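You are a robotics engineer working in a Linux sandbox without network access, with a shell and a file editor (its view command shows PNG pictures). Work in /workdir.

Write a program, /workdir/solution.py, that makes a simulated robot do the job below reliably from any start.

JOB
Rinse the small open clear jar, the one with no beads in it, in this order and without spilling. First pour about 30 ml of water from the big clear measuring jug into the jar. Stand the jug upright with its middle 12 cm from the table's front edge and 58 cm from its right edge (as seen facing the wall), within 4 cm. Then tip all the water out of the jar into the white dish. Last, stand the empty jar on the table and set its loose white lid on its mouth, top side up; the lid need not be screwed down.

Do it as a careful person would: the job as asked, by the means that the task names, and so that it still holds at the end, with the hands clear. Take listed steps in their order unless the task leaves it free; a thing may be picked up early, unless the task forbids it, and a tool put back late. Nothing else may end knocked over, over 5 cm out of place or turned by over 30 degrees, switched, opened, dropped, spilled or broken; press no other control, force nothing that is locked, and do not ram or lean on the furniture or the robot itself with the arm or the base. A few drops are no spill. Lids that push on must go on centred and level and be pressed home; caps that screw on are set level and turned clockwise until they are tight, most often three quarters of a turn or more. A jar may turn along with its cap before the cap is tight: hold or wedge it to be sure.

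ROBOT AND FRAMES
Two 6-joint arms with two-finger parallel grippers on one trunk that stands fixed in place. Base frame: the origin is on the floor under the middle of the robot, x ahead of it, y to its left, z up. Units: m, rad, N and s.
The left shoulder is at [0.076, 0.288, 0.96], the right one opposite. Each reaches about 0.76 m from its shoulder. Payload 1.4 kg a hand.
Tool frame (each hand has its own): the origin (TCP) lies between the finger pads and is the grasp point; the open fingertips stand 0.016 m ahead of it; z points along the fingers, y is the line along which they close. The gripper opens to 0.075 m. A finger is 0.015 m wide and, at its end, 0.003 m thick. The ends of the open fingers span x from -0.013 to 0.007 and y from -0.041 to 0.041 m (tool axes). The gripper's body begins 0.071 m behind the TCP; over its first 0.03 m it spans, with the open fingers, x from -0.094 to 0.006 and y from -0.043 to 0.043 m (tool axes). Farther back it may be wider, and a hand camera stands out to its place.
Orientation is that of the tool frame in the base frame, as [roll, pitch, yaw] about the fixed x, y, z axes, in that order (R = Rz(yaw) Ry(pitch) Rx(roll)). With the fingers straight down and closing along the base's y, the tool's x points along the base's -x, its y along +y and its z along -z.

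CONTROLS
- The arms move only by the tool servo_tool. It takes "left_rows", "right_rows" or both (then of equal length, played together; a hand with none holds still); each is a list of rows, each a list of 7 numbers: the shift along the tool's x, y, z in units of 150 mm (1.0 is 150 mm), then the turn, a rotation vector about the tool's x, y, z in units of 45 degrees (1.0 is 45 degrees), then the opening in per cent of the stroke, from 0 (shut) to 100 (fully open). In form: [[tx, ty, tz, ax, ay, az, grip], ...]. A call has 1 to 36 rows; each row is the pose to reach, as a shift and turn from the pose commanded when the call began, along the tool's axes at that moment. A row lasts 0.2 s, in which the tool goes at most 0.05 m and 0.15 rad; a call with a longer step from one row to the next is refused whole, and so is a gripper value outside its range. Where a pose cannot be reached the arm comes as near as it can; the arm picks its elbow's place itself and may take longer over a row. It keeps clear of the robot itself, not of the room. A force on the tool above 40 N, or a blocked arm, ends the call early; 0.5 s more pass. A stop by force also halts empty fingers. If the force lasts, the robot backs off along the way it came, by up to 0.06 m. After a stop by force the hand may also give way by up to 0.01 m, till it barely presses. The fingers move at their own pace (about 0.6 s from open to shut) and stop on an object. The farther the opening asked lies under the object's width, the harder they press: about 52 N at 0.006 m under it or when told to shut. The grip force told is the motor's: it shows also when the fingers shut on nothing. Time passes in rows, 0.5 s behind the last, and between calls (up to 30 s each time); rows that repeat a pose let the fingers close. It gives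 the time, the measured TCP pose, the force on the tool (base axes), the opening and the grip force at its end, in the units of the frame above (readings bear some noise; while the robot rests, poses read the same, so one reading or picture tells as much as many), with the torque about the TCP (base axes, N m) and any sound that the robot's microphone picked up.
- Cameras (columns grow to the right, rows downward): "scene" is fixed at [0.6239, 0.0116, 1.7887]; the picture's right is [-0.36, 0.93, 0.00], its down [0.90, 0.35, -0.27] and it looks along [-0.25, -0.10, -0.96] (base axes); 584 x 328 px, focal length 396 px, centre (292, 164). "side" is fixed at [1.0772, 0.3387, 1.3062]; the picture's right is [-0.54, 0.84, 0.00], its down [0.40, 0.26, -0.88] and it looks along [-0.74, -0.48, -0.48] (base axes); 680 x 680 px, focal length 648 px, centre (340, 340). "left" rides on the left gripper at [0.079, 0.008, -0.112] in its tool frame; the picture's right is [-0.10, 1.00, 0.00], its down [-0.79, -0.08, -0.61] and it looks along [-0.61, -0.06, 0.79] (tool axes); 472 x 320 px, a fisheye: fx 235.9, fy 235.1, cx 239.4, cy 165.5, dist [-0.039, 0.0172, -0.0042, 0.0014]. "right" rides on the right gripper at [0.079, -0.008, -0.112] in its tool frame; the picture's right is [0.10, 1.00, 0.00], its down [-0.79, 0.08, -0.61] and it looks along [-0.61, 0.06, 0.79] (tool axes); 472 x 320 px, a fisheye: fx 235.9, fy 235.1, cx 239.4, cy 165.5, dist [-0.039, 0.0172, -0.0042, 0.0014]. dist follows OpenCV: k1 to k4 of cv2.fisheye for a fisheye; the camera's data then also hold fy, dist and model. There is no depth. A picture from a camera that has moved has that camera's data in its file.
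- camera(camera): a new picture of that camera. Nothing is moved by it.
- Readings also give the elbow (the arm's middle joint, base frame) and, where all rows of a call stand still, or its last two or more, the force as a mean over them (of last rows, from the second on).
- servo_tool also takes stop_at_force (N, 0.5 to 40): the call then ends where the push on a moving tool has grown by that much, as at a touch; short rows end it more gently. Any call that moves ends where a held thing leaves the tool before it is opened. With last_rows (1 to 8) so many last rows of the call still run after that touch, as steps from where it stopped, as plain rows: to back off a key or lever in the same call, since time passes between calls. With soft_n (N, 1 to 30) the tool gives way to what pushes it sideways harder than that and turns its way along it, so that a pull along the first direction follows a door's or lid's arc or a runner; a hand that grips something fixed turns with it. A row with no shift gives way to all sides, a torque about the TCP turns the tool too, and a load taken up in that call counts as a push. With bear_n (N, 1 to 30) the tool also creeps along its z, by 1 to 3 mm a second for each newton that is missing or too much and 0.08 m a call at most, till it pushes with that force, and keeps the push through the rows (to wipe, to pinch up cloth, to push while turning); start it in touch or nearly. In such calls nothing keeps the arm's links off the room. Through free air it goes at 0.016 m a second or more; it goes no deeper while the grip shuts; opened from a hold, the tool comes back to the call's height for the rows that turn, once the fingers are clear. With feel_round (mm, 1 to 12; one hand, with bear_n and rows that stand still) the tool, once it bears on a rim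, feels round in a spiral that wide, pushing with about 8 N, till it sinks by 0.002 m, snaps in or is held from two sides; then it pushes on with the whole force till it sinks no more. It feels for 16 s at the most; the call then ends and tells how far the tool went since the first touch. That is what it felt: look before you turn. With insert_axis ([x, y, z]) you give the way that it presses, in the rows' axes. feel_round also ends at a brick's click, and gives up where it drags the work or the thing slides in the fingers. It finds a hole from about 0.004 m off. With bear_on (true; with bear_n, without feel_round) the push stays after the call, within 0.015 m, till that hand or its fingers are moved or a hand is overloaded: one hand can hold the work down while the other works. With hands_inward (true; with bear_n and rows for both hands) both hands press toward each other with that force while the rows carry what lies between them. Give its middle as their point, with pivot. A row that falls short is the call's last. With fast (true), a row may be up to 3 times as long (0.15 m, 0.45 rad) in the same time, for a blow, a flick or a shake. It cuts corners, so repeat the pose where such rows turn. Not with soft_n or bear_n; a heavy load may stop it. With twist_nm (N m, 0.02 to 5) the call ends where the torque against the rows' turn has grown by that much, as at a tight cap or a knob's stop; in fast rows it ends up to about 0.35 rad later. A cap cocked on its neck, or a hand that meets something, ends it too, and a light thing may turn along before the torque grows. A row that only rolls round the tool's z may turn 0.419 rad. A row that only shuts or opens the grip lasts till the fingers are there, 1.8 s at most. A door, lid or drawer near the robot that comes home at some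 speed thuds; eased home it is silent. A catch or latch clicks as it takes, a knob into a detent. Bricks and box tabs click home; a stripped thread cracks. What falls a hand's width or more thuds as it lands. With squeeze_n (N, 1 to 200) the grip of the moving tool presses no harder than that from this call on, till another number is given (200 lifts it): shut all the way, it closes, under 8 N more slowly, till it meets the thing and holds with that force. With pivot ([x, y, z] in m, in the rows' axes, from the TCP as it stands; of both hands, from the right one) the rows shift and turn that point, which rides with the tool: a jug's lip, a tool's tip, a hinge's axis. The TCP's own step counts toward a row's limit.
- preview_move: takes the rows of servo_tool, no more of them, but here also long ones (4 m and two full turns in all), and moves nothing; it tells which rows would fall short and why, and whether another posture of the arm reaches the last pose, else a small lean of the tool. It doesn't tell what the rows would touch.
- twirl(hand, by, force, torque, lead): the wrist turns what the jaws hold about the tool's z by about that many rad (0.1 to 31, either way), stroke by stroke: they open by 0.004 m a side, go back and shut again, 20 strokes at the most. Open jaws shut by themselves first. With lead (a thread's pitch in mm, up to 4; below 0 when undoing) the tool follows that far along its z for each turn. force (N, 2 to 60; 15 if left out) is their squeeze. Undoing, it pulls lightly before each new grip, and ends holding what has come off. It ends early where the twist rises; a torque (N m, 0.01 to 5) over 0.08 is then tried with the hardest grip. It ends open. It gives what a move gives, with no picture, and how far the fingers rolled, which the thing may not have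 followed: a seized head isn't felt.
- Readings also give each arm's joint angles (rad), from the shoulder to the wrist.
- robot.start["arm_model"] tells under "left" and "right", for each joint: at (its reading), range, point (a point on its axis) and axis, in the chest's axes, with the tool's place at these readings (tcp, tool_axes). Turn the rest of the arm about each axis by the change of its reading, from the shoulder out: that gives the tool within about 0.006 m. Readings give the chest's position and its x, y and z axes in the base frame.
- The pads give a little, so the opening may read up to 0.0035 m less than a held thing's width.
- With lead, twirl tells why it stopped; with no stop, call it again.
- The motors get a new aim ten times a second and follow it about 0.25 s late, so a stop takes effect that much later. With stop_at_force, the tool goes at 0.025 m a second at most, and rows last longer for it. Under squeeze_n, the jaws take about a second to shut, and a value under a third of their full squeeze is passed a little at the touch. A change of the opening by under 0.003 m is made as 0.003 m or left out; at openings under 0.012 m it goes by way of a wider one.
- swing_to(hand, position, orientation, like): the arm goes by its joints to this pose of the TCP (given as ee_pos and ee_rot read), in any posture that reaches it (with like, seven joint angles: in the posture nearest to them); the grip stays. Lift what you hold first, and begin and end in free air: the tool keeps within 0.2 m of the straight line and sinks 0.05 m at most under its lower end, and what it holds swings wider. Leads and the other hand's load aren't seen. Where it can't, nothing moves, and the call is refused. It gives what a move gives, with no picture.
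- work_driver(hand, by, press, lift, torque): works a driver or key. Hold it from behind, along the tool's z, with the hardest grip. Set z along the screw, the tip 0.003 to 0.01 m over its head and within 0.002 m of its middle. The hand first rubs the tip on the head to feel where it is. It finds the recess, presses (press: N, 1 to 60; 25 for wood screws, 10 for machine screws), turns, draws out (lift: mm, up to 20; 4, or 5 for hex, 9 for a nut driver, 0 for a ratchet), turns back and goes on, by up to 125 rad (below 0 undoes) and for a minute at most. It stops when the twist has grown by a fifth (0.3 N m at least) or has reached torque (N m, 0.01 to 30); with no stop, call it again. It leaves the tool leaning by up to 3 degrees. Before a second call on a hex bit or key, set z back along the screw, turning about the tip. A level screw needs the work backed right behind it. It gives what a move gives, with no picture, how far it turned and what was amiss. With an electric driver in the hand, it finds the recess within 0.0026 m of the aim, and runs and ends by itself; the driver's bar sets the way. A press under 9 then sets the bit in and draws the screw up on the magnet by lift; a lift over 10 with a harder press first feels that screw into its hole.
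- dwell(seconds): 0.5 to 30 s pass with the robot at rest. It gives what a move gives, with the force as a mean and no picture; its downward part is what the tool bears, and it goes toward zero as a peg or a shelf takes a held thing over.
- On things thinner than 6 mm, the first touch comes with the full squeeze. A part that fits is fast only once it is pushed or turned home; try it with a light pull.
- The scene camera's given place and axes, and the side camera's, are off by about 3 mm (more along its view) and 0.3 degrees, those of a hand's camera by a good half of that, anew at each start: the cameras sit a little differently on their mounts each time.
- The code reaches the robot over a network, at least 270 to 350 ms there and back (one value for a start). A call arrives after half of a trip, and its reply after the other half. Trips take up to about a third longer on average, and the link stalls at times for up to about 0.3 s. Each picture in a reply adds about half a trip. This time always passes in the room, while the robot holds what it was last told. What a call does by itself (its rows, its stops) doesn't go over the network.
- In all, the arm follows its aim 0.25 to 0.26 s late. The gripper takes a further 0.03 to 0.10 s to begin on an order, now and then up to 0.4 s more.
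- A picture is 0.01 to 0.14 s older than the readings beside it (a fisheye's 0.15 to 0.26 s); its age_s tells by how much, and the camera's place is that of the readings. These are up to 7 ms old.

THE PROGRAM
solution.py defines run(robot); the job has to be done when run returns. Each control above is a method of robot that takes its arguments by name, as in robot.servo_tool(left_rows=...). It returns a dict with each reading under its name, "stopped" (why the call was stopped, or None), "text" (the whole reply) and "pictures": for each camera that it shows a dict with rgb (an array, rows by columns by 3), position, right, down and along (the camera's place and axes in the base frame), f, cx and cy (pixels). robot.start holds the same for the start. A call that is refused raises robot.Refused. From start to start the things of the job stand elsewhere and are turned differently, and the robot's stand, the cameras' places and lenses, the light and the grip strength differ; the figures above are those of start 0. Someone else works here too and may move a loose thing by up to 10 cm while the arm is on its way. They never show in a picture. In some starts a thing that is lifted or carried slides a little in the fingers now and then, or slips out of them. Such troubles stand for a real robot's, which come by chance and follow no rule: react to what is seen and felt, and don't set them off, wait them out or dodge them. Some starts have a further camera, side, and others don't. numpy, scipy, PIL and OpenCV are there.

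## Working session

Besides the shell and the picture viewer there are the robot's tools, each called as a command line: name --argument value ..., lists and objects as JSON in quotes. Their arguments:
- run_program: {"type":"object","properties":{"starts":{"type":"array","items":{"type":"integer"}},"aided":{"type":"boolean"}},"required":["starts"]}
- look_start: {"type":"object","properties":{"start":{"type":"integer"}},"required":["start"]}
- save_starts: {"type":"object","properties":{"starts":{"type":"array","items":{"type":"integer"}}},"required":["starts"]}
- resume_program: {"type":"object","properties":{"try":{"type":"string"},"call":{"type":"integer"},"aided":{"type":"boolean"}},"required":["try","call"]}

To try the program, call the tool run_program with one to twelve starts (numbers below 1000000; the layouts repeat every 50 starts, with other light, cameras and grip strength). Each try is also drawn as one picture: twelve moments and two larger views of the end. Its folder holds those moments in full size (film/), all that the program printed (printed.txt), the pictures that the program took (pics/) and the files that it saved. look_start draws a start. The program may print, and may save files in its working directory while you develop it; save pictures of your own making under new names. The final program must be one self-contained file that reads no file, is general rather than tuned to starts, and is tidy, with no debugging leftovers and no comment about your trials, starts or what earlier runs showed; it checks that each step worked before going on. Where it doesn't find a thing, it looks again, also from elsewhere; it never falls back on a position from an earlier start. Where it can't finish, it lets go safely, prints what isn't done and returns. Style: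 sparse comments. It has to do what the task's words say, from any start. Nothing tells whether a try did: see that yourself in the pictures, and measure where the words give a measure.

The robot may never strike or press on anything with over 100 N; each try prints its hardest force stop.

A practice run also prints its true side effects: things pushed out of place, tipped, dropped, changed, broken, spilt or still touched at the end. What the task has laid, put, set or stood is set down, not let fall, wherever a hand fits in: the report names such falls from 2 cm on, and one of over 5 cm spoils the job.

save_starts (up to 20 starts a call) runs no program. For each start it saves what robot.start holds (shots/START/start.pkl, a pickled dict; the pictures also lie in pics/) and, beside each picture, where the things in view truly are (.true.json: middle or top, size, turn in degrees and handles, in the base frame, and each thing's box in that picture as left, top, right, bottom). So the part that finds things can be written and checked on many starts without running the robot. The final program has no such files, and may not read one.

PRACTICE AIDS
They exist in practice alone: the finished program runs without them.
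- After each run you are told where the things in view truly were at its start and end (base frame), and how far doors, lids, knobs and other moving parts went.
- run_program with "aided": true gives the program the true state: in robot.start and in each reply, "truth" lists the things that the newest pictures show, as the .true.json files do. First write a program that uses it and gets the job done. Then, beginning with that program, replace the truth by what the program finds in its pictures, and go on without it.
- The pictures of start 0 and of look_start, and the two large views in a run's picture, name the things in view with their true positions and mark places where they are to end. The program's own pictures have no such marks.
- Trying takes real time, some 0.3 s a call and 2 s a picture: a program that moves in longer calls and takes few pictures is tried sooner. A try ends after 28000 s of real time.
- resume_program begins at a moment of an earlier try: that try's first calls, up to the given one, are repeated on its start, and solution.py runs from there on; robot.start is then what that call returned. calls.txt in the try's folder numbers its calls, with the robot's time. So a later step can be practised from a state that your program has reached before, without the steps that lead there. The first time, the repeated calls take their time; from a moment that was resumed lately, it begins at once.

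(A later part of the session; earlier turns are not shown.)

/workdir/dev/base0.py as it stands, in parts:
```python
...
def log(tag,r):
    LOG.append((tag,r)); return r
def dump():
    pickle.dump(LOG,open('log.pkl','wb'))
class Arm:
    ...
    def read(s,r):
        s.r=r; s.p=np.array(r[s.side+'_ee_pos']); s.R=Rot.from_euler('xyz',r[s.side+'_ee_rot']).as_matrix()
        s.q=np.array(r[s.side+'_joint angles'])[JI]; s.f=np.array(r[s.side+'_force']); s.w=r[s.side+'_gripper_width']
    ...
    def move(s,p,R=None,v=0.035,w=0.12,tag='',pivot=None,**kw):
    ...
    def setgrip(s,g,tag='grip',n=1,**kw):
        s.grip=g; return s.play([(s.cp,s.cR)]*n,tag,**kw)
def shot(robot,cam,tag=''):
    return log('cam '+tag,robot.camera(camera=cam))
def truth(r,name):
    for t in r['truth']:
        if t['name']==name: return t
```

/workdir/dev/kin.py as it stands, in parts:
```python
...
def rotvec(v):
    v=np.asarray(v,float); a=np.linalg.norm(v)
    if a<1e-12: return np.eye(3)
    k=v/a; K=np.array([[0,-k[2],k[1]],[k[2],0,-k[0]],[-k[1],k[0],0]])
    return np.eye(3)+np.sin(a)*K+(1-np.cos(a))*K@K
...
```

View /workdir/runs/004_start1/film.png

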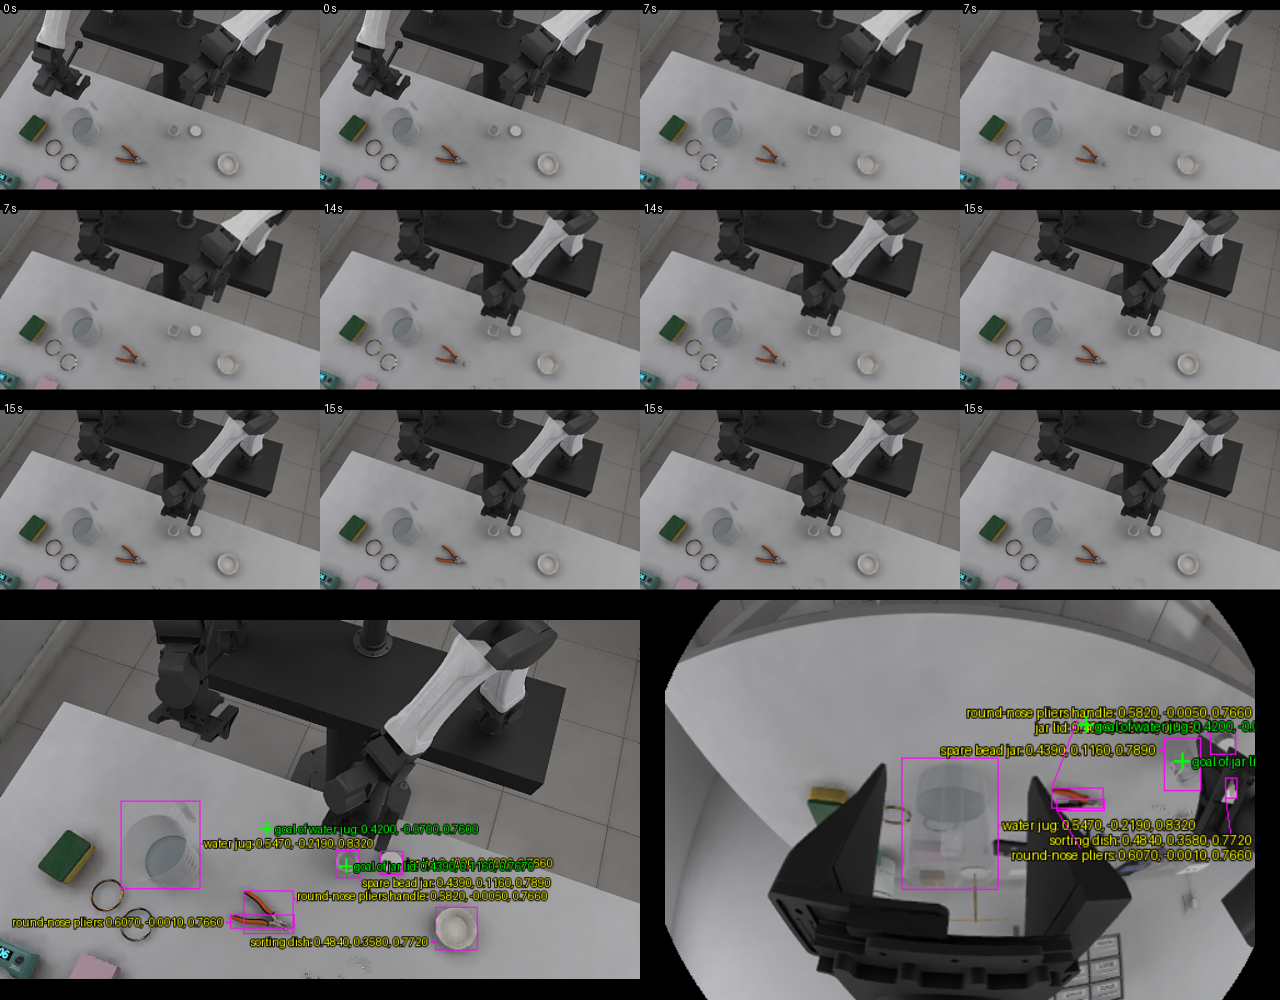

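```bash
cd /workdir; cat > dev/mp.py <<'E'
import sys,cv2,numpy as np
# montage: mp.py cols scale files...
nc=int(sys.argv[1]); k=float(sys.argv[2]); ims=[]
for f in sys.argv[3:]:
    im=cv2.imread(f); im=cv2.resize(im,None,fx=k,fy=k,interpolation=cv2.INTER_CUBIC if k>=1 else cv2.INTER_AREA)
    cv2.putText(im,f.split('/')[-1][:-4],(5,18),0,0.55,(0,255,255),1); ims.append(im)
H=max(i.shape[0] for i in ims); W=max(i.shape[1] for i in ims)
ims=[cv2.copyMakeBorder(i,0,H-i.shape[0],0,W-i.shape[1],0) for i in ims]
while len(ims)%nc: ims.append(ims[0]*0)
cv2.imwrite('/workdir/dev/m.png',np.vstack([np.hstack(ims[i:i+nc]) for i in range(0,len(ims),nc)]))
E
cd runs/004_start1/pics; python3 /workdir/dev/mp.py 2 1.7 003_right.png 008_right.png 010_left.png 012_left.png 015_left.png
```

```text
(no output)
```

View /workdir/dev/m.png

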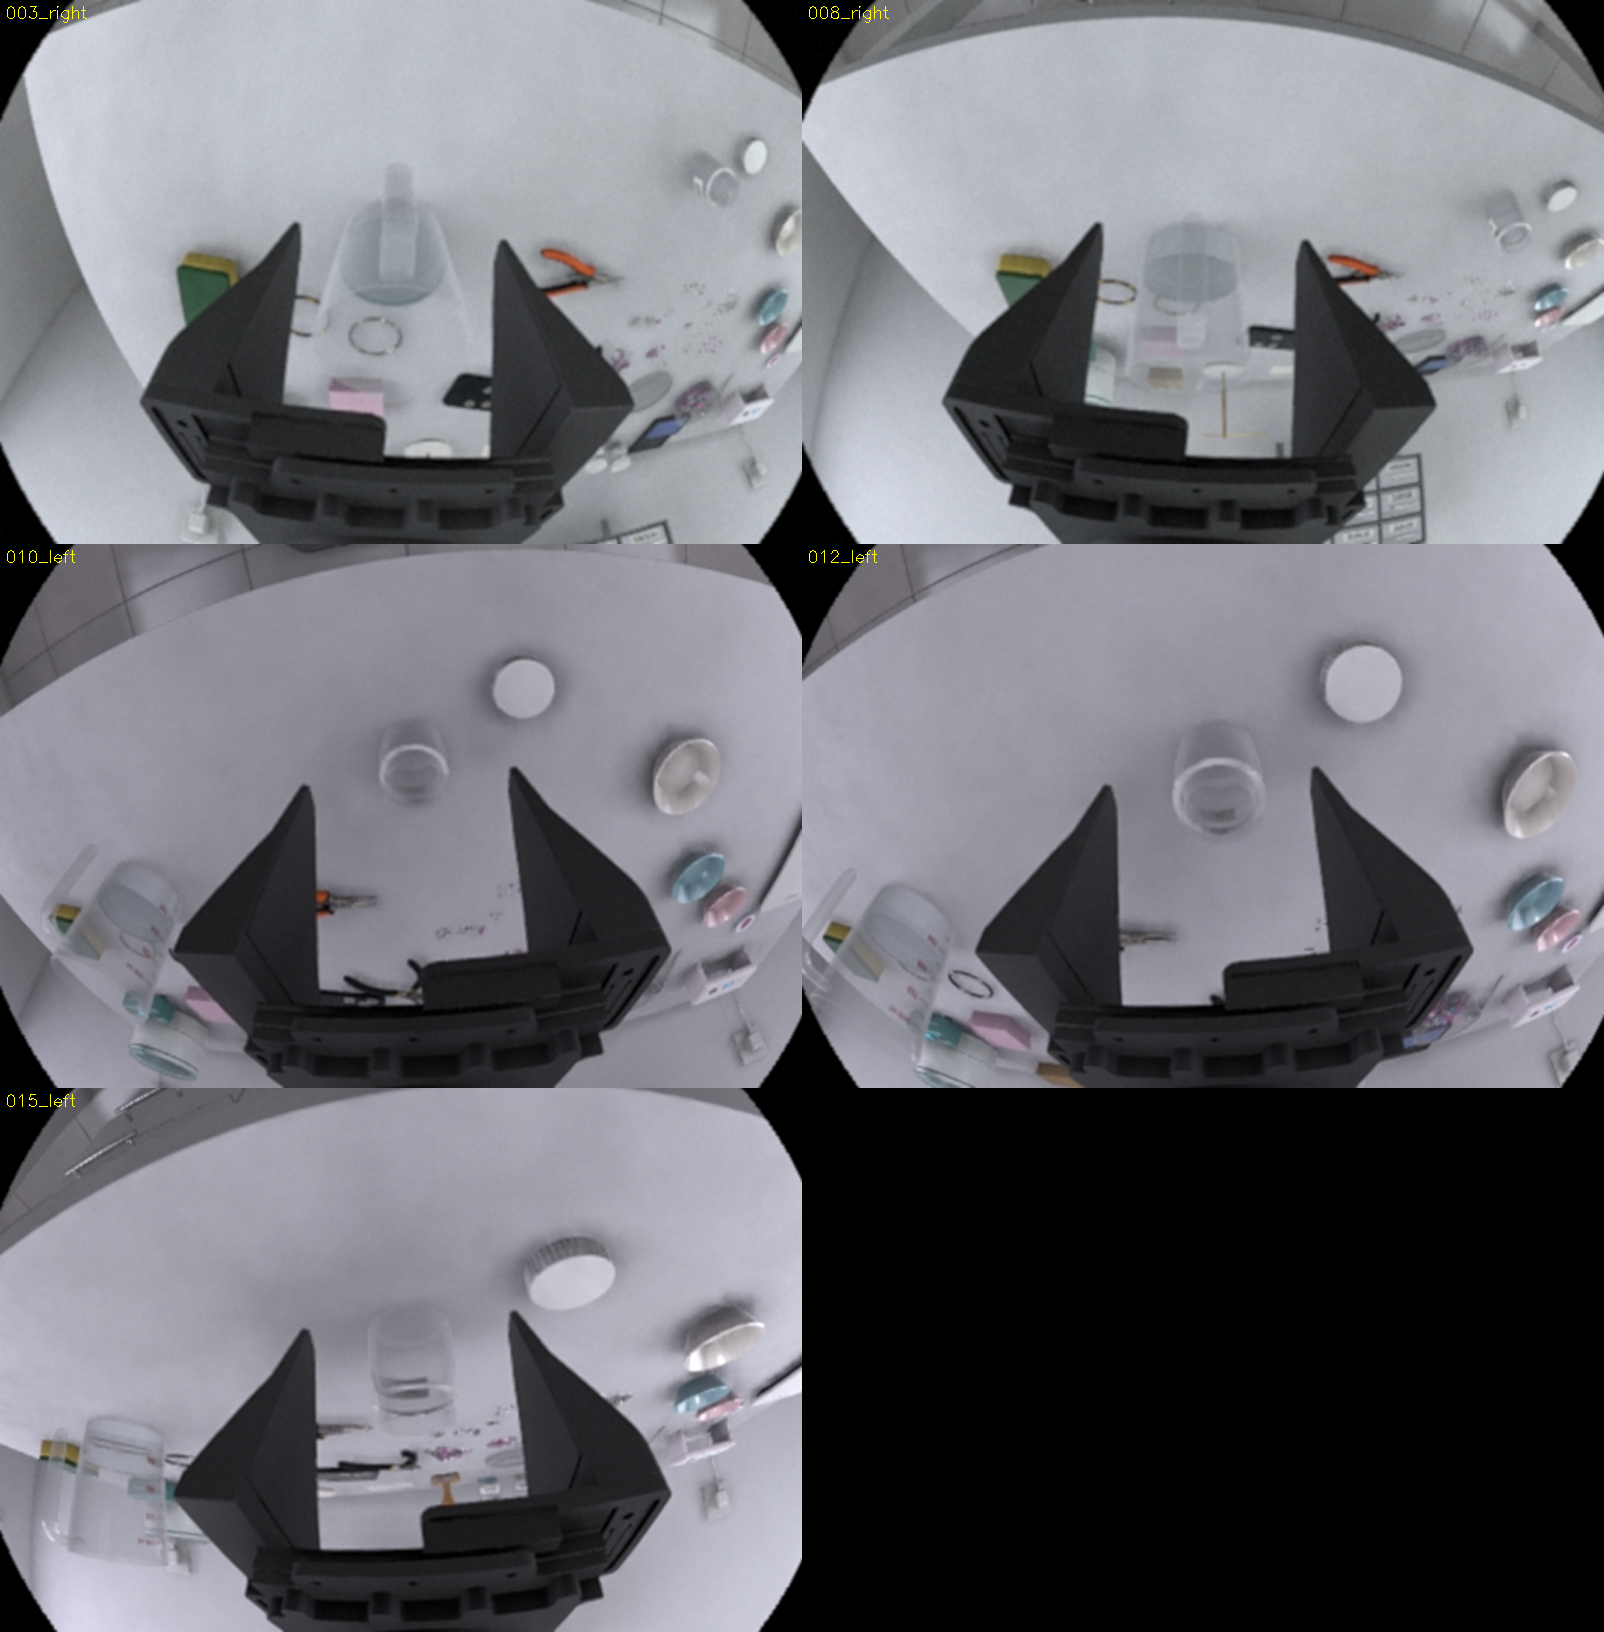

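```bash
cd /workdir; cat > dev/cam.py <<'E'
import cv2
class Cam:
    def __init__(s,pic):
        s.rgb=pic['rgb']; s.c=np.array(pic['position'],float)
        s.R=Rot.from_matrix(np.array([pic['right'],pic['down'],pic['along']],float).T).as_matrix()
        s.f=np.array([pic['f'],pic.get('fy',pic['f'])]); s.pp=np.array([pic['cx'],pic['cy']]); s.k=pic.get('dist')
    def proj(s,X):
        Y=(np.asarray(X,float)-s.c)@s.R
        if s.k is None: return Y[...,:2]/Y[...,2:]*s.f+s.pp
        r=np.hypot(Y[...,0],Y[...,1])+1e-12; t=np.arctan2(r,Y[...,2]); t2=t*t
        d=t*(1+t2*(s.k[0]+t2*(s.k[1]+t2*(s.k[2]+t2*s.k[3]))))
        return Y[...,:2]*(d/r)[...,None]*s.f+s.pp
    def ray(s,uv):
        m=(np.asarray(uv,float)-s.pp)/s.f
        if s.k is None: v=np.concatenate([m,np.ones(m.shape[:-1]+(1,))],-1)
        else:
            d=np.hypot(m[...,0],m[...,1])+1e-12; t=d.copy()
            for _ in range(8):
                t2=t*t; t=d/(1+t2*(s.k[0]+t2*(s.k[1]+t2*(s.k[2]+t2*s.k[3]))))
            v=np.concatenate([m*(np.sin(t)/d)[...,None],np.cos(t)[...,None]],-1)
        v=v@s.R.T
        return v/np.linalg.norm(v,axis=-1,keepdims=True)
    def hit(s,uv,z):
        v=s.ray(uv); return s.c+v*((z-s.c[2])/v[...,2])[...,None]
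def circle(c,r,z,n=48):
    a=np.arange(n)*2*np.pi/n
    return np.stack([c[0]+r*np.cos(a),c[1]+r*np.sin(a),np.full(n,z)],1)
E
cat > dev/common.py <<'E'
import pickle,json,glob,os,sys
exec(open('/workdir/dev/kin.py').read()); exec(open('/workdir/dev/cam.py').read())
np.set_printoptions(precision=4,suppress=True,linewidth=160)
STARTS=sorted(int(x) for x in os.listdir('/workdir/shots') if os.path.exists(f'/workdir/shots/{x}/start.pkl'))
def load(s):
    d=pickle.load(open(f'/workdir/shots/{s}/start.pkl','rb')); T={}
    for f in glob.glob(f'/workdir/shots/{s}/pics/*.true.json'):
        for t in json.load(open(f))['things']: T[t['name']]=t
    return d,T
def big(rgb,k): return cv2.resize(np.ascontiguousarray(rgb[:,:,::-1]),None,fx=k,fy=k,interpolation=cv2.INTER_CUBIC)
def dots(im,uv,k,col=(0,0,255),r=1,off=(0,0)):
    for u,v in np.asarray(uv).reshape(-1,2):
        if abs(u)<5000 and abs(v)<5000: cv2.circle(im,(int(round(((u-off[0]+0.5)*k-0.5)*8)),int(round(((v-off[1]+0.5)*k-0.5)*8))),int(r*8),col,-1,cv2.LINE_AA,3)
def grid(ims,nc,f='/workdir/dev/m.png'):
    H=max(i.shape[0] for i in ims); W=max(i.shape[1] for i in ims)
    ims=[cv2.copyMakeBorder(i if i.ndim==3 else cv2.cvtColor(i,cv2.COLOR_GRAY2BGR),0,H-i.shape[0],0,W-i.shape[1],0) for i in ims]
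    while len(ims)%nc: ims.append(ims[0]*0)
    cv2.imwrite(f,np.vstack([np.hstack(ims[i:i+nc]) for i in range(0,len(ims),nc)]))
def label(im,t): cv2.putText(im,str(t),(4,16),0,0.5,(0,255,255),1); return im
E
cat > dev/t.py <<'E'
exec(open('/workdir/dev/common.py').read())
L=pickle.load(open('runs/004_start1/log.pkl','rb')); d,T=load(1)
ims=[]
for t,r in L[1:]:
    for n,p in r['pictures'].items():
        if n in('left','right'):
            C=Cam(p); im=big(p['rgb'],1.7)
            for nm,rad,z in (('jar lid',.0225,.772),('sorting dish',.04,.783),('spare bead jar',.023,.806),('brass bangle',.034,.762),('steel bangle',.034,.762)):
                dots(im,C.proj(circle(T[nm]['centre'],rad,z,24)),1.7)
            dots(im,C.proj([[.3,y,.76] for y in np.arange(-.65,.85,.02)]+[[x,-.65,.76] for x in np.arange(.3,1.1,.02)]),1.7)
            ims.append(im)
grid([ims[0],ims[2],ims[3],ims[5]],2)
E
python3 dev/t.py
```

```text
(no output)
```

View /workdir/dev/m.png

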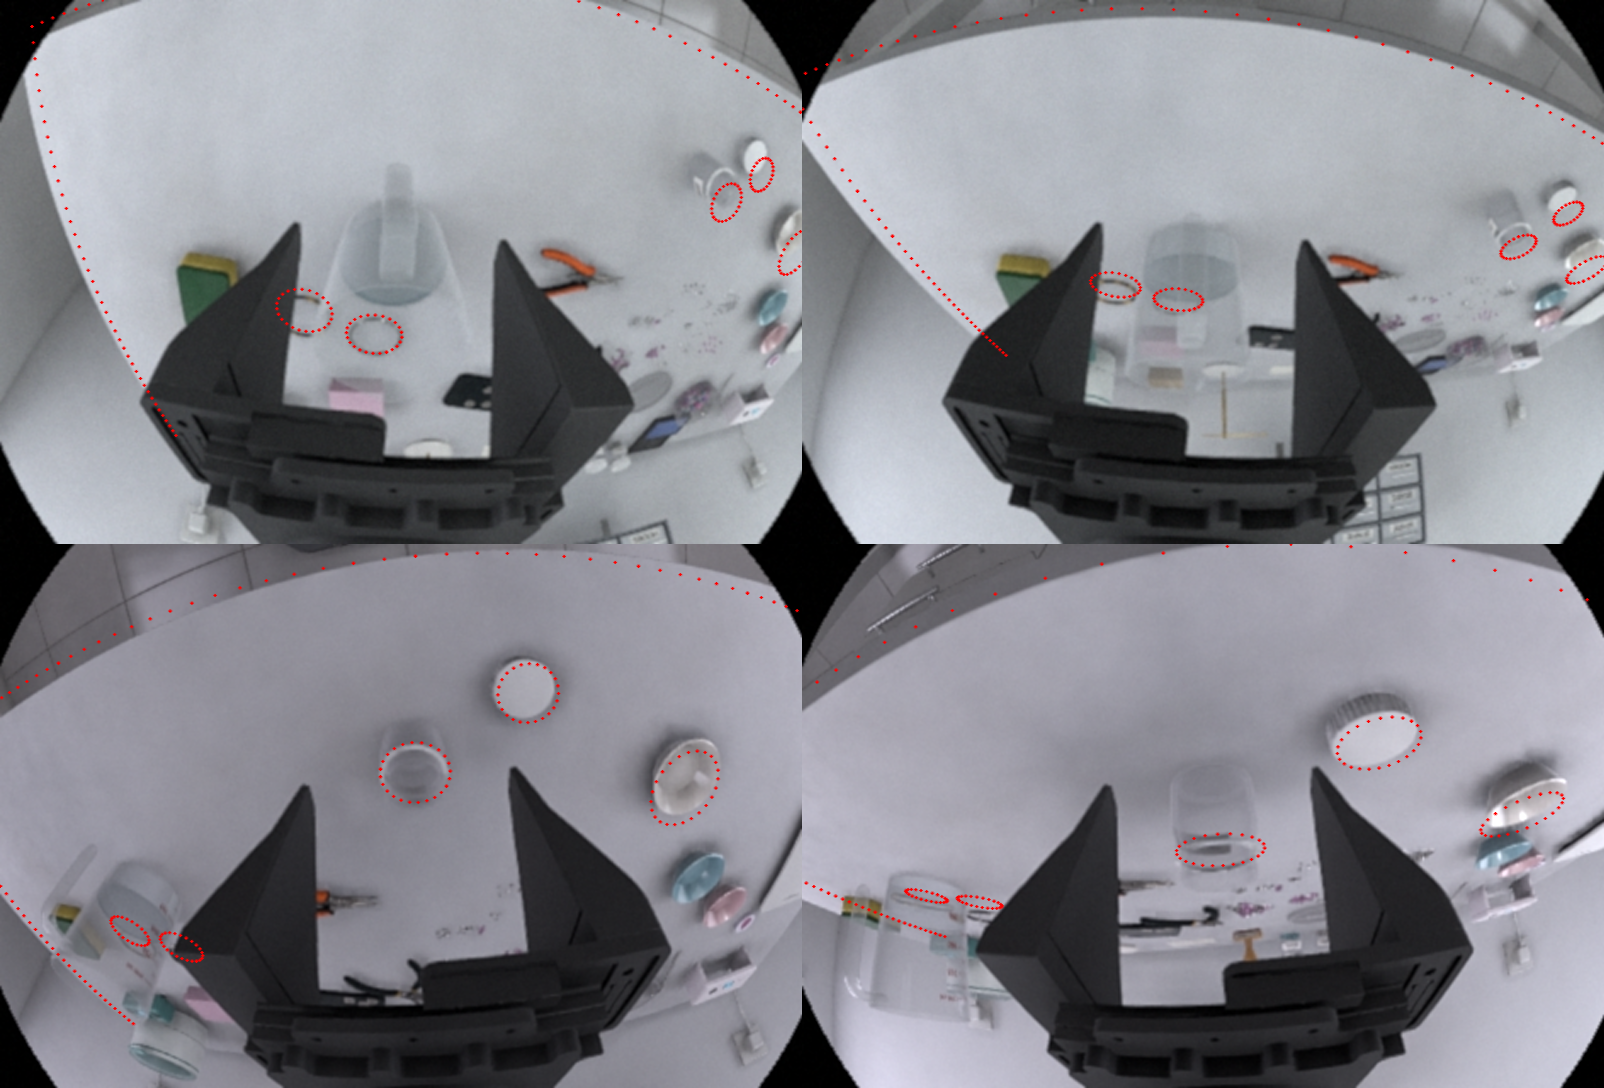

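```bash
cd /workdir; cat > dev/t.py <<'E'
exec(open('/workdir/dev/common.py').read())
c=[]
for s in STARTS:
    d,T=load(s); C=Cam(d['pictures']['side']); j=T['water jug']; a=np.radians(j['yaw'])
    v=np.array(j['centre'])-C.c; dist=np.linalg.norm(v); v/=dist
    c.append((abs(v[0]*np.cos(a)+v[1]*np.sin(a)),s,np.degrees(np.arcsin(-v[2])),dist/C.f[0]*1e3))
c.sort(); print(np.round(c[:10],2)); print(np.round(c[-8:],2))
ims=[]
for _,s,_,_ in c[:4]:
    d,T=load(s); C=Cam(d['pictures']['side']); j=T['water jug']; a=np.radians(j['yaw'])
    u,z=np.meshgrid(np.arange(-0.1,0.1,0.00025),np.arange(0.17,-0.02,-0.00025))
    X=np.stack([j['centre'][0]+u*np.cos(a),j['centre'][1]+u*np.sin(a),0.76+z],-1)
    uv=C.proj(X).astype(np.float32)
    im=cv2.remap(np.ascontiguousarray(C.rgb[:,:,::-1]),uv[...,0],uv[...,1],cv2.INTER_CUBIC)
    m=im.mean(); im=np.clip((im-m)*1.8+128,0,255).astype(np.uint8)
    for x in range(0,800,40):
        for y in range(0,760,40): cv2.circle(im,(x,y),1,(0,0,255) if x!=400 and y!=680 else (0,255,0),-1)
    ims.append(label(im,s))
grid(ims,2)
E
python3 dev/t.py
```

```text
[[ 0.02 47.   32.8   1.  ]
 [ 0.06  1.   14.49  1.51]
 [ 0.06 48.   19.64  1.41]
 [ 0.2   8.   21.75  1.5 ]
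 [ 0.22 21.   23.96  1.57]
 [ 0.24 34.   38.48  0.86]
 [ 0.26 31.   23.37  1.31]
 [ 0.28 42.   41.25  1.02]
 [ 0.34 33.   40.02  0.97]
 [ 0.35 37.   16.29  1.46]]
[[ 0.88  7.   19.58  1.3 ]
 [ 0.88 35.   22.73  1.38]
 [ 0.9  20.   18.84  1.22]
 [ 0.9  12.   21.99  1.29]
 [ 0.9  16.   13.55  1.42]
 [ 0.91 18.   15.9   1.45]
 [ 0.92 23.   12.4   1.54]
 [ 0.97 19.   13.79  1.53]]
```

View /workdir/dev/m.png

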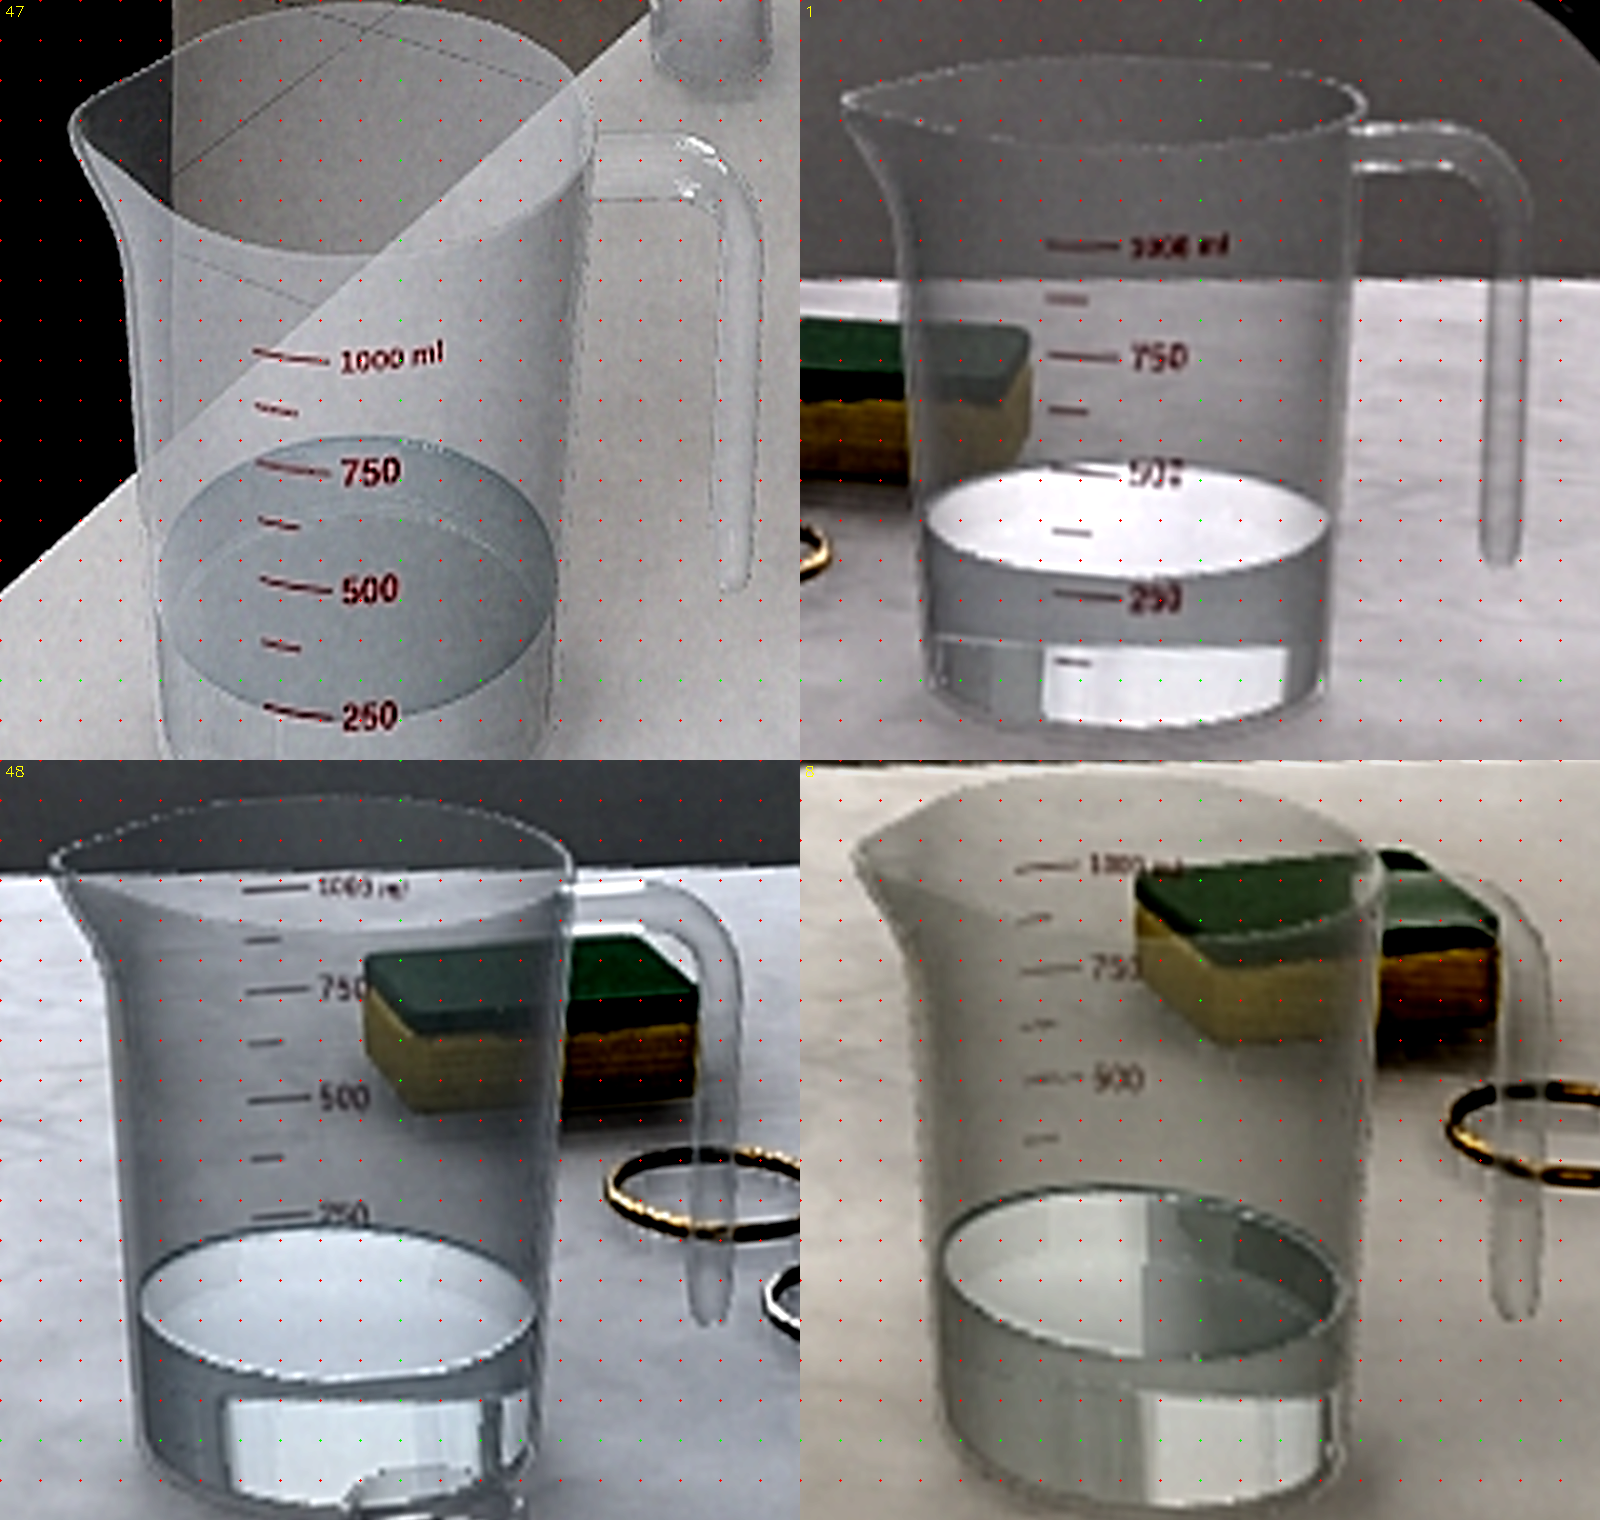

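```bash
cd /workdir; cat >> dev/kin.py <<'E'
DOWN=np.diag([-1.,1.,-1.])
def RZ(a): return rotvec([0,0,a])
def RY(a): return rotvec([0,a,0])
def RX(a): return rotvec([a,0,0])
def ik(side,p,R):
    """returns margin (rad, <0 infeasible), q, elbow, wrist"""
    B=np.array([0.06,0.3 if side=='left' else -0.3,0.96])
    W=p-0.044*R[:,0]-0.1663*R[:,2]-B
    psi=np.arctan2(W[1],W[0]); M=RZ(-psi)@R@DOWN
    b=-np.arcsin(np.clip(M[1,2],-1,1)); a=np.arctan2(M[0,2],M[2,2]); c=np.arctan2(M[1,0],M[1,1])
    u=np.hypot(W[0],W[1])+0.074*np.sin(a)-0.02; v=W[2]+0.074*np.cos(a)
    l1,l2=0.264,np.hypot(0.245,0.06); k=(u*u+v*v-l1*l1-l2*l2)/(2*l1*l2)
    e=np.arccos(np.clip(k,-1,1)); q1=np.arctan2(u,v)-np.arctan2(l2*np.sin(e),l1+l2*np.cos(e))
    q2=e+np.arctan2(0.06,0.245); q3=a+np.pi-q1-q2
    m=min(1.536-abs(q3),1.536-abs(b),2.059-abs(c),2.059-q1,q1+1.536,3.054-q2,(e-0.3) if k<1 else -0.3-(k-1))
    return m,np.array([psi,q1,q2,q3,b,c])
def tool(yaw,lean):
    """fingers point down and, by lean, toward heading yaw; camera behind"""
    return RZ(yaw)@RY(-lean)@DOWN
E
python3 - <<'E'
import re
s=open('/workdir/dev/common.py').read()
s=s.replace("for t in json.load(open(f))['things']: T[t['name']]=t","""for t in json.load(open(f))['things']:
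            if t['name']=='sorting dish': T.setdefault('dishes',[]).append(t)
            else: T[t['name']]=t
    tb=np.array(T['work table']['top'][:2])
    T['sorting dish']=[t for t in T['dishes'] if min(np.linalg.norm(np.array(t['centre'][:2])-tb-o) for o in ([-.07,.33],[.01,.42]))>0.01][0]""")
open('/workdir/dev/common.py','w').write(s)
E
cat > dev/t.py <<'E'
exec(open('/workdir/dev/common.py').read())
d,T=load(1)
for side in('left','right'):
    print(ik(side,np.array(d[side+'_ee_pos']),Rot.from_euler('xyz',d[side+'_ee_rot']).as_matrix()),d[side+'_joint angles'])
rel={}
for s in STARTS:
    d,T=load(s); tb=np.array(T['work table']['top'][:2])
    for n in T:
        if n!='dishes' and 'centre' in T[n]: rel.setdefault(n,[]).append(np.r_[np.array(T[n]['centre'][:2])-tb+[.4,0],T[n]['centre'][:2]])
for n,v in rel.items():
    v=np.array(v); print(n,len(v),'from edge/centre',v.min(0)[:2],v.max(0)[:2],'abs',v.min(0)[2:],v.max(0)[2:])
D=lambda a,b:np.linalg.norm(np.array(rel[a])[:,:2]-np.array(rel[b])[:,:2],axis=1)
for a,b in(('spare bead jar','jar lid'),('spare bead jar','sorting dish'),('sorting dish','jar lid'),('spare bead jar','water jug')): print(a,b,np.sort(D(a,b))[:6])
print('jar-goal',np.sort(np.linalg.norm(np.array(rel['spare bead jar'])[:,:2]-[.12,-.17],axis=1))[:6])
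print('jug-goal',np.sort(np.linalg.norm(np.array(rel['water jug'])[:,:2]-[.12,-.17],axis=1))[:6])
for z in(0.79,0.83,0.88):
  for lean in (0,15,30,45,60,75,90):
    xs=[x for x in np.arange(0.15,0.9,0.01) if ik('right',np.array([x,-.3,z]),tool(0,np.radians(lean)))[0]>0.05]
    xs2=[x for x in np.arange(0.15,0.9,0.01) if ik('right',np.array([x,-.3,z]),tool(np.pi/2,np.radians(lean)))[0]>0.05]
    print(z,lean,'fwd %.2f %.2f'%(min(xs),max(xs)),'side',('%.2f %.2f'%(min(xs2),max(xs2))) if xs2 else None)
E
python3 dev/t.py
```

```text
(np.float64(0.008350799540116638), array([-0.4589,  0.1427,  1.4651,  1.5276,  0.0081,  0.4573])) [0.459, 0.143, 0.0, 1.464, 1.529, 1.578, 0.457]
(np.float64(0.49088236924805373), array([ 0.0036,  0.467 ,  1.6294,  1.0451, -0.0066,  0.005 ])) [0.003, 0.468, 0.0, 1.628, 1.045, 1.578, -0.005]
water jug 49 from edge/centre [ 0.07  -0.323] [ 0.265 -0.171] abs [ 0.374 -0.311] [ 0.66  -0.129]
spare bead jar 49 from edge/centre [ 0.027 -0.092] [0.287 0.114] abs [ 0.327 -0.092] [0.687 0.164]
jar lid 49 from edge/centre [0.1 0.1] [0.1 0.1] abs [0.4 0.1] [0.5 0.2]
sorting dish 49 from edge/centre [0.076 0.097] [0.255 0.293] abs [0.451 0.097] [0.648 0.381]
sponge 30 from edge/centre [ 0.33 -0.53] [ 0.33 -0.53] abs [ 0.63 -0.53] [ 0.73 -0.43]
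brass bangle 29 from edge/centre [ 0.37 -0.42] [ 0.37 -0.42] abs [ 0.67 -0.42] [ 0.77 -0.32]
steel bangle 26 from edge/centre [ 0.4   -0.335] [ 0.4   -0.335] abs [ 0.7   -0.335] [ 0.8   -0.235]
round-nose pliers handle 31 from edge/centre [ 0.282 -0.105] [ 0.282 -0.105] abs [ 0.582 -0.105] [ 0.682 -0.005]
round-nose pliers 30 from edge/centre [ 0.307 -0.102] [ 0.307 -0.101] abs [ 0.607 -0.102] [ 0.707 -0.001]
gift box lid 9 from edge/centre [ 0.52 -0.36] [ 0.52 -0.36] abs [ 0.82 -0.31] [ 0.82 -0.26]
gift box 9 from edge/centre [ 0.52 -0.36] [ 0.52 -0.36] abs [ 0.82 -0.31] [ 0.82 -0.26]
ear hook 3 from edge/centre [0.342 0.019] [0.37  0.155] abs [0.642 0.045] [0.72  0.255]
head pin 1 from edge/centre [0.351 0.215] [0.351 0.215] abs [0.651 0.215] [0.651 0.215]
kitchen scale tare button 4 from edge/centre [0.274 0.565] [0.274 0.565] abs [0.624 0.565] [0.674 0.565]
phone 3 from edge/centre [ 0.522 -0.154] [ 0.522 -0.154] abs [ 0.822 -0.104] [ 0.822 -0.104]
cleaner start key 1 from edge/centre [ 0.536 -0.566] [ 0.536 -0.566] abs [ 0.836 -0.516] [ 0.836 -0.516]
flat-nose pliers 1 from edge/centre [ 0.489 -0.064] [ 0.489 -0.064] abs [ 0.789 -0.014] [ 0.789 -0.014]
flat-nose pliers handle 1 from edge/centre [ 0.484 -0.025] [ 0.484 -0.025] abs [0.784 0.025] [0.784 0.025]
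bead link 2 from edge/centre [0.372 0.063] [0.428 0.109] abs [0.722 0.063] [0.778 0.109]
heart charm 1 from edge/centre [ 0.534 -0.195] [ 0.534 -0.195] abs [ 0.834 -0.145] [ 0.834 -0.145]
cleaner time key 2 from edge/centre [ 0.536 -0.494] [ 0.536 -0.494] abs [ 0.836 -0.444] [ 0.836 -0.444]
spare bead jar jar lid [0.0704 0.0805 0.0868 0.0876 0.089  0.0898]
spare bead jar sorting dish [0.0942 0.1035 0.1389 0.1503 0.1534 0.1597]
sorting dish jar lid [0.0863 0.0873 0.0941 0.0943 0.1011 0.1034]
spare bead jar water jug [0.1692 0.1884 0.1976 0.2041 0.2265 0.2392]
jar-goal [0.1316 0.1401 0.146  0.1484 0.1515 0.1525]
jug-goal [0.0661 0.0666 0.067  0.073  0.0734 0.0793]
0.79 0 fwd 0.15 0.53 side 0.15 0.58
0.79 15 fwd 0.17 0.60 side 0.15 0.58
0.79 30 fwd 0.24 0.66 side 0.18 0.57
0.79 45 fwd 0.32 0.72 side 0.33 0.56
0.79 60 fwd 0.37 0.77 side None
0.79 75 fwd 0.51 0.80 side None
0.79 90 fwd 0.64 0.81 side None
0.83 0 fwd 0.15 0.53 side 0.15 0.57
0.83 15 fwd 0.15 0.59 side 0.15 0.57
0.83 30 fwd 0.15 0.66 side 0.18 0.57
0.83 45 fwd 0.29 0.72 side 0.33 0.55
0.83 60 fwd 0.36 0.77 side None
0.83 75 fwd 0.46 0.80 side None
0.83 90 fwd 0.62 0.82 side None
0.88 0 fwd 0.15 0.51 side 0.15 0.56
0.88 15 fwd 0.15 0.58 side 0.15 0.56
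0.88 30 fwd 0.15 0.64 side 0.18 0.55
0.88 45 fwd 0.19 0.71 side 0.33 0.53
0.88 60 fwd 0.33 0.76 side None
0.88 75 fwd 0.40 0.80 side None
0.88 90 fwd 0.57 0.82 side None
```

```bash
cd /workdir; cat >> dev/base0.py <<'E'
def swing(A,p,R,tag='swing'):
    r=A.robot.swing_to(hand=A.side,position=[float(x) for x in p],orientation=[float(x) for x in Rot.from_matrix(R).as_euler('xyz')])
    A.read(r); A.cp,A.cR=np.array(p,float),R; r['cmd']=(A.cp,A.cR); log(tag,r)
    print(tag,r['clock'],np.round((A.p-A.cp)*1e3,1),np.round(np.degrees(Rot.from_matrix(A.R@A.cR.T).as_rotvec()),2))
def show(A,name='water jug'):
    t=truth(A.r,name)
    if t: print('     ',t['centre'],t['yaw'],t['tilt'],t.get('handles'),t['foot_top_z'],'in tool',np.round(1e3*A.R.T@(np.array(t['centre'])-A.p),1),[k for k in t if k not in('centre','yaw','tilt','handles','foot_top_z','name','size')])
E
cat > dev/p2.py <<'E'
def run(robot):
    try: main(robot)
    finally: dump()
def tilt_test(robot,R,axis,piv):
    p0,R0=R.cp.copy(),R.cR.copy()
    R.setgrip(0); show(R); shot(robot,'side'); shot(robot,'right')
    R.move(p0+[0,0,0.05],v=0.012,tag='lift'); show(R)
    r=robot.dwell(seconds=3); R.read(r); show(R); print(R.f,r['right_ft_torque'])
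    shot(robot,'side'); shot(robot,'right')
    p1=R.cp.copy()
    for a in (15,30,45):
        Q=rotvec(axis*np.radians(a))
        R.move(piv+Q@(p1-piv),Q@R0,w=0.05,tag='tilt%d'%a); show(R)
    shot(robot,'side'); shot(robot,'right')
    for a in (45.3,45.6,45.9,46.2,46.5,46.8):
        Q=rotvec(axis*np.radians(a))
        R.move(piv+Q@(p1-piv),Q@R0,w=0.05,tag='tilt%.1f'%a); show(R)
    R.move(p1,R0,w=0.05,tag='back'); show(R)
    R.move(p0,v=0.01,tag='down'); show(R)
    R.setgrip(60); show(R)
def main(robot):
    log('start',robot.start)
    L,R=Arm(robot,'left'),Arm(robot,'right')
    jug=truth(robot.start,'water jug')
    a=np.radians(jug['yaw']); h=np.array([np.cos(a),np.sin(a),0]); ax=np.array(jug['centre'])-0.0145*h; ax[2]=0.76
    Rg=tool(a+np.pi,np.radians(45)); g=ax+0.088*h+[0,0,0.095]
    print(ik('right',g,Rg))
    swing(R,g-0.07*Rg[:,2],Rg); shot(robot,'right')
    R.move(g,v=0.015,tag='in')
    tilt_test(robot,R,np.cross([0,0,1],-h),ax+[0,0,0.12])
    R.move(R.cp-0.08*Rg[:,2],tag='out')
    shot(robot,'scene'); jug=truth(R.r,'water jug')
    a=np.radians(jug['yaw']); h=np.array([np.cos(a),np.sin(a),0]); ax=np.array(jug['centre'])-0.0145*h; ax[2]=0.76
    s=np.cross([0,0,1],h); Rg=tool(a+np.pi,np.radians(30)); g=ax+0.057*s+[0,0,0.122]
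    print(ik('right',g,Rg))
    R.move(R.cp+[0,0,0.06],tag='up')
    R.move(g-0.07*Rg[:,2],Rg,tag='pre'); shot(robot,'right')
    R.move(g,v=0.015,tag='in')
    tilt_test(robot,R,-np.cross([0,0,1],-h)*-1,ax+[0,0,0.12])
E
cat dev/kin.py dev/base0.py dev/p2.py > solution.py
```

```text
(no output)
```

run_program --starts '[1]' --aided true

```text
start 1: the program ran to its end; ended at 72 s after 51 calls; force stops 0; side effects: jug is still touched; picture: runs/005_start1/film.png
truly, at the start (base frame, m): water jug middle [0.547, -0.219, 0.832], turned 180.0 degrees; spare bead jar middle [0.439, 0.116, 0.789], turned 56.0 degrees; work table top [0.7, 0.1, 0.76], turned -90.0 degrees; sorting dish middle [0.484, 0.358, 0.772], turned -95.0 degrees; jar lid middle [0.4, 0.2, 0.766], turned -90.0 degrees; sponge middle [0.63, -0.43, 0.776]; brass bangle middle [0.67, -0.32, 0.762], turned -90.0 degrees; steel bangle middle [0.7, -0.235, 0.762], turned -90.0 degrees; round-nose pliers handle middle [0.582, -0.005, 0.766], turned to -0.0 degrees (shut 0.0, open 15.0); round-nose pliers middle [0.607, -0.001, 0.766], turned -90.0 degrees; gift box lid middle [0.82, -0.26, 0.781], turned -90.0 degrees; gift box middle [0.82, -0.26, 0.773], turned -90.0 degrees; ear hook middle [0.642, 0.255, 0.761], turned -35.0 degrees
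truly, at the end (base frame, m): water jug middle [0.597, -0.222, 0.839], turned -176.0 degrees; spare bead jar middle [0.439, 0.116, 0.789], turned 56.0 degrees; work table top [0.7, 0.1, 0.76], turned -90.0 degrees; sorting dish middle [0.484, 0.358, 0.772], turned -95.0 degrees; jar lid middle [0.4, 0.2, 0.766], turned -90.0 degrees; brass bangle middle [0.67, -0.32, 0.762], turned -90.0 degrees; steel bangle middle [0.7, -0.235, 0.762], turned -90.0 degrees; sponge middle [0.63, -0.43, 0.776]; gift box lid middle [0.82, -0.26, 0.781], turned -90.0 degrees; gift box middle [0.82, -0.26, 0.773], turned -90.0 degrees; round-nose pliers handle middle [0.582, -0.005, 0.766], turned to -0.0 degrees (shut 0.0, open 15.0); round-nose pliers middle [0.607, -0.001, 0.766], turned -90.0 degrees; cleaner time key middle [0.836, -0.394, 0.802], slid to -0.0 (shut 0.0, open 0.002); phone middle [0.822, -0.054, 0.764], turned -105.0 degrees; cleaner lid middle [0.928, -0.43, 0.874], turned to -0.0 degrees (shut 0.0, open 100.0); ultrasonic cleaner middle [0.915, -0.43, 0.814], turned -90.0 degrees
truly, parts that move: round-nose pliers handle turns from 0 (shut) to 15 (open) degrees: -0 at the start, -0 to -0 on the way, -0 at the end; cleaner time key slides from 0 (shut) to 2 (open) mm: -0 at the start, -0 to -0 on the way, -0 at the end; cleaner lid turns from 0 (shut) to 100 (open) degrees: -0 at the start, -0 to -0 on the way, -0 at the end; cleaner start key slides from 0 (shut) to 2 (open) mm: -0 at the start, -0 to -0 on the way, -0 at the end
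-1.09 -17.85   0.45] F [-0.7  1.1 -3. ] [-0.26, -0.13, -0.03] w 0.0056 None []
      [0.55, -0.224, 0.872] -171.0 21 [[0.479, -0.236, 0.907]] [0.773, 0.97] in tool [46.  52.  32.6] []
tilt45 right t 56.5 err [-33.5  -4.4  -2.1] [ -0.85 -32.1    0.65] F [ 1.6 -0.8 -3.5] [-0.3, -0.13, 0.03] w 0.0056 None []
      [0.549, -0.224, 0.868] -171.0 21 [[0.478, -0.236, 0.904]] [0.769, 0.968] in tool [45.6 51.5 33.5] []
tilt45.3 right t 58.7 err [-36.2  -4.8  -7.8] [ -0.92 -31.43   0.67] F [-2.9  0.5 -4.9] [-0.26, -0.18, -0.04] w 0.0056 None []
      [0.545, -0.224, 0.863] -171.0 22 [[0.475, -0.236, 0.9]] [0.762, 0.963] in tool [46.  51.9 32.9] []
tilt45.6 right t 59.7 err [-35.6  -4.7  -1.7] [ -0.84 -32.24   0.66] F [-4.9  0.  -4. ] [-0.22, -0.18, 0.01] w 0.0056 None []
      [0.547, -0.224, 0.869] -171.0 22 [[0.476, -0.236, 0.905]] [0.769, 0.969] in tool [45.2 51.7 32.8] []
tilt45.9 right t 60.8 err [-35.7  -4.7  -1.3] [ -0.84 -32.54   0.67] F [-2.3  0.6 -3.2] [-0.24, -0.14, -0.02] w 0.0056 None []
      [0.547, -0.224, 0.869] -171.0 22 [[0.476, -0.236, 0.905]] [0.769, 0.968] in tool [45.3 51.7 33. ] []
tilt46.2 right t 62.1 err [-36.7  -5.4  -3.7] [ -0.95 -32.38   0.51] F [-4.8  1.1 -3.2] [-0.24, -0.23, -0.04] w 0.0056 None []
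      [0.546, -0.224, 0.867] -171.0 22 [[0.475, -0.236, 0.904]] [0.766, 0.967] in tool [45.2 52.4 32.6] []
tilt46.5 right t 63.1 err [-36.6  -5.1  -2.7] [ -0.85 -32.86   0.62] F [-0.6 -0.3 -2.8] [-0.27, -0.18, 0.01] w 0.0056 None []
      [0.546, -0.224, 0.867] -171.0 22 [[0.475, -0.236, 0.904]] [0.767, 0.967] in tool [45.7 52.1 33.2] []
tilt46.8 right t 64.2 err [-36.8  -5.1  -2.5] [ -0.89 -33.15   0.46] F [-0.5  0.8 -2.9] [-0.26, -0.16, -0.04] w 0.0056 None []
      [0.546, -0.224, 0.867] -171.0 22 [[0.475, -0.236, 0.904]] [0.767, 0.967] in tool [45.9 52.  33.2] []
back right t 68.5 err [-47.3  -4.6 -35.9] [ -0.06 -30.     0.12] F [ 5.1 -0.4 -1.1] [-0.02, 0.37, 0.11] w 0.0056 None []
      [0.535, -0.224, 0.84] -170.0 22 [[0.459, -0.237, 0.817]] [0.736, 0.943] in tool [46.8 50.8 30.1] []
down right t 70.6 err [-5.8 -1.4 10.6] [ 7.500e-01 -3.697e+01 -1.000e-02] F [-5.9 -0.6  4.8] [0.05, 0.28, 0.12] w 0.0056 None []
      [0.584, -0.22, 0.839] -170.0 29 [[0.511, -0.233, 0.807]] [0.729, 0.949] in tool [45.4 50.8 30.4] []
grip right t 72.0 err [-6.  -1.6  8.7] [  0.75 -36.8    0.05] F [-4.6 -0.5  3.2] [0.06, 0.05, -0.01] w 0.0447 None []
      [0.597, -0.222, 0.839] -176.0 20 [[0.519, -0.227, 0.819]] [0.739, 0.94] in tool [38.4 48.8 41.9] []
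```

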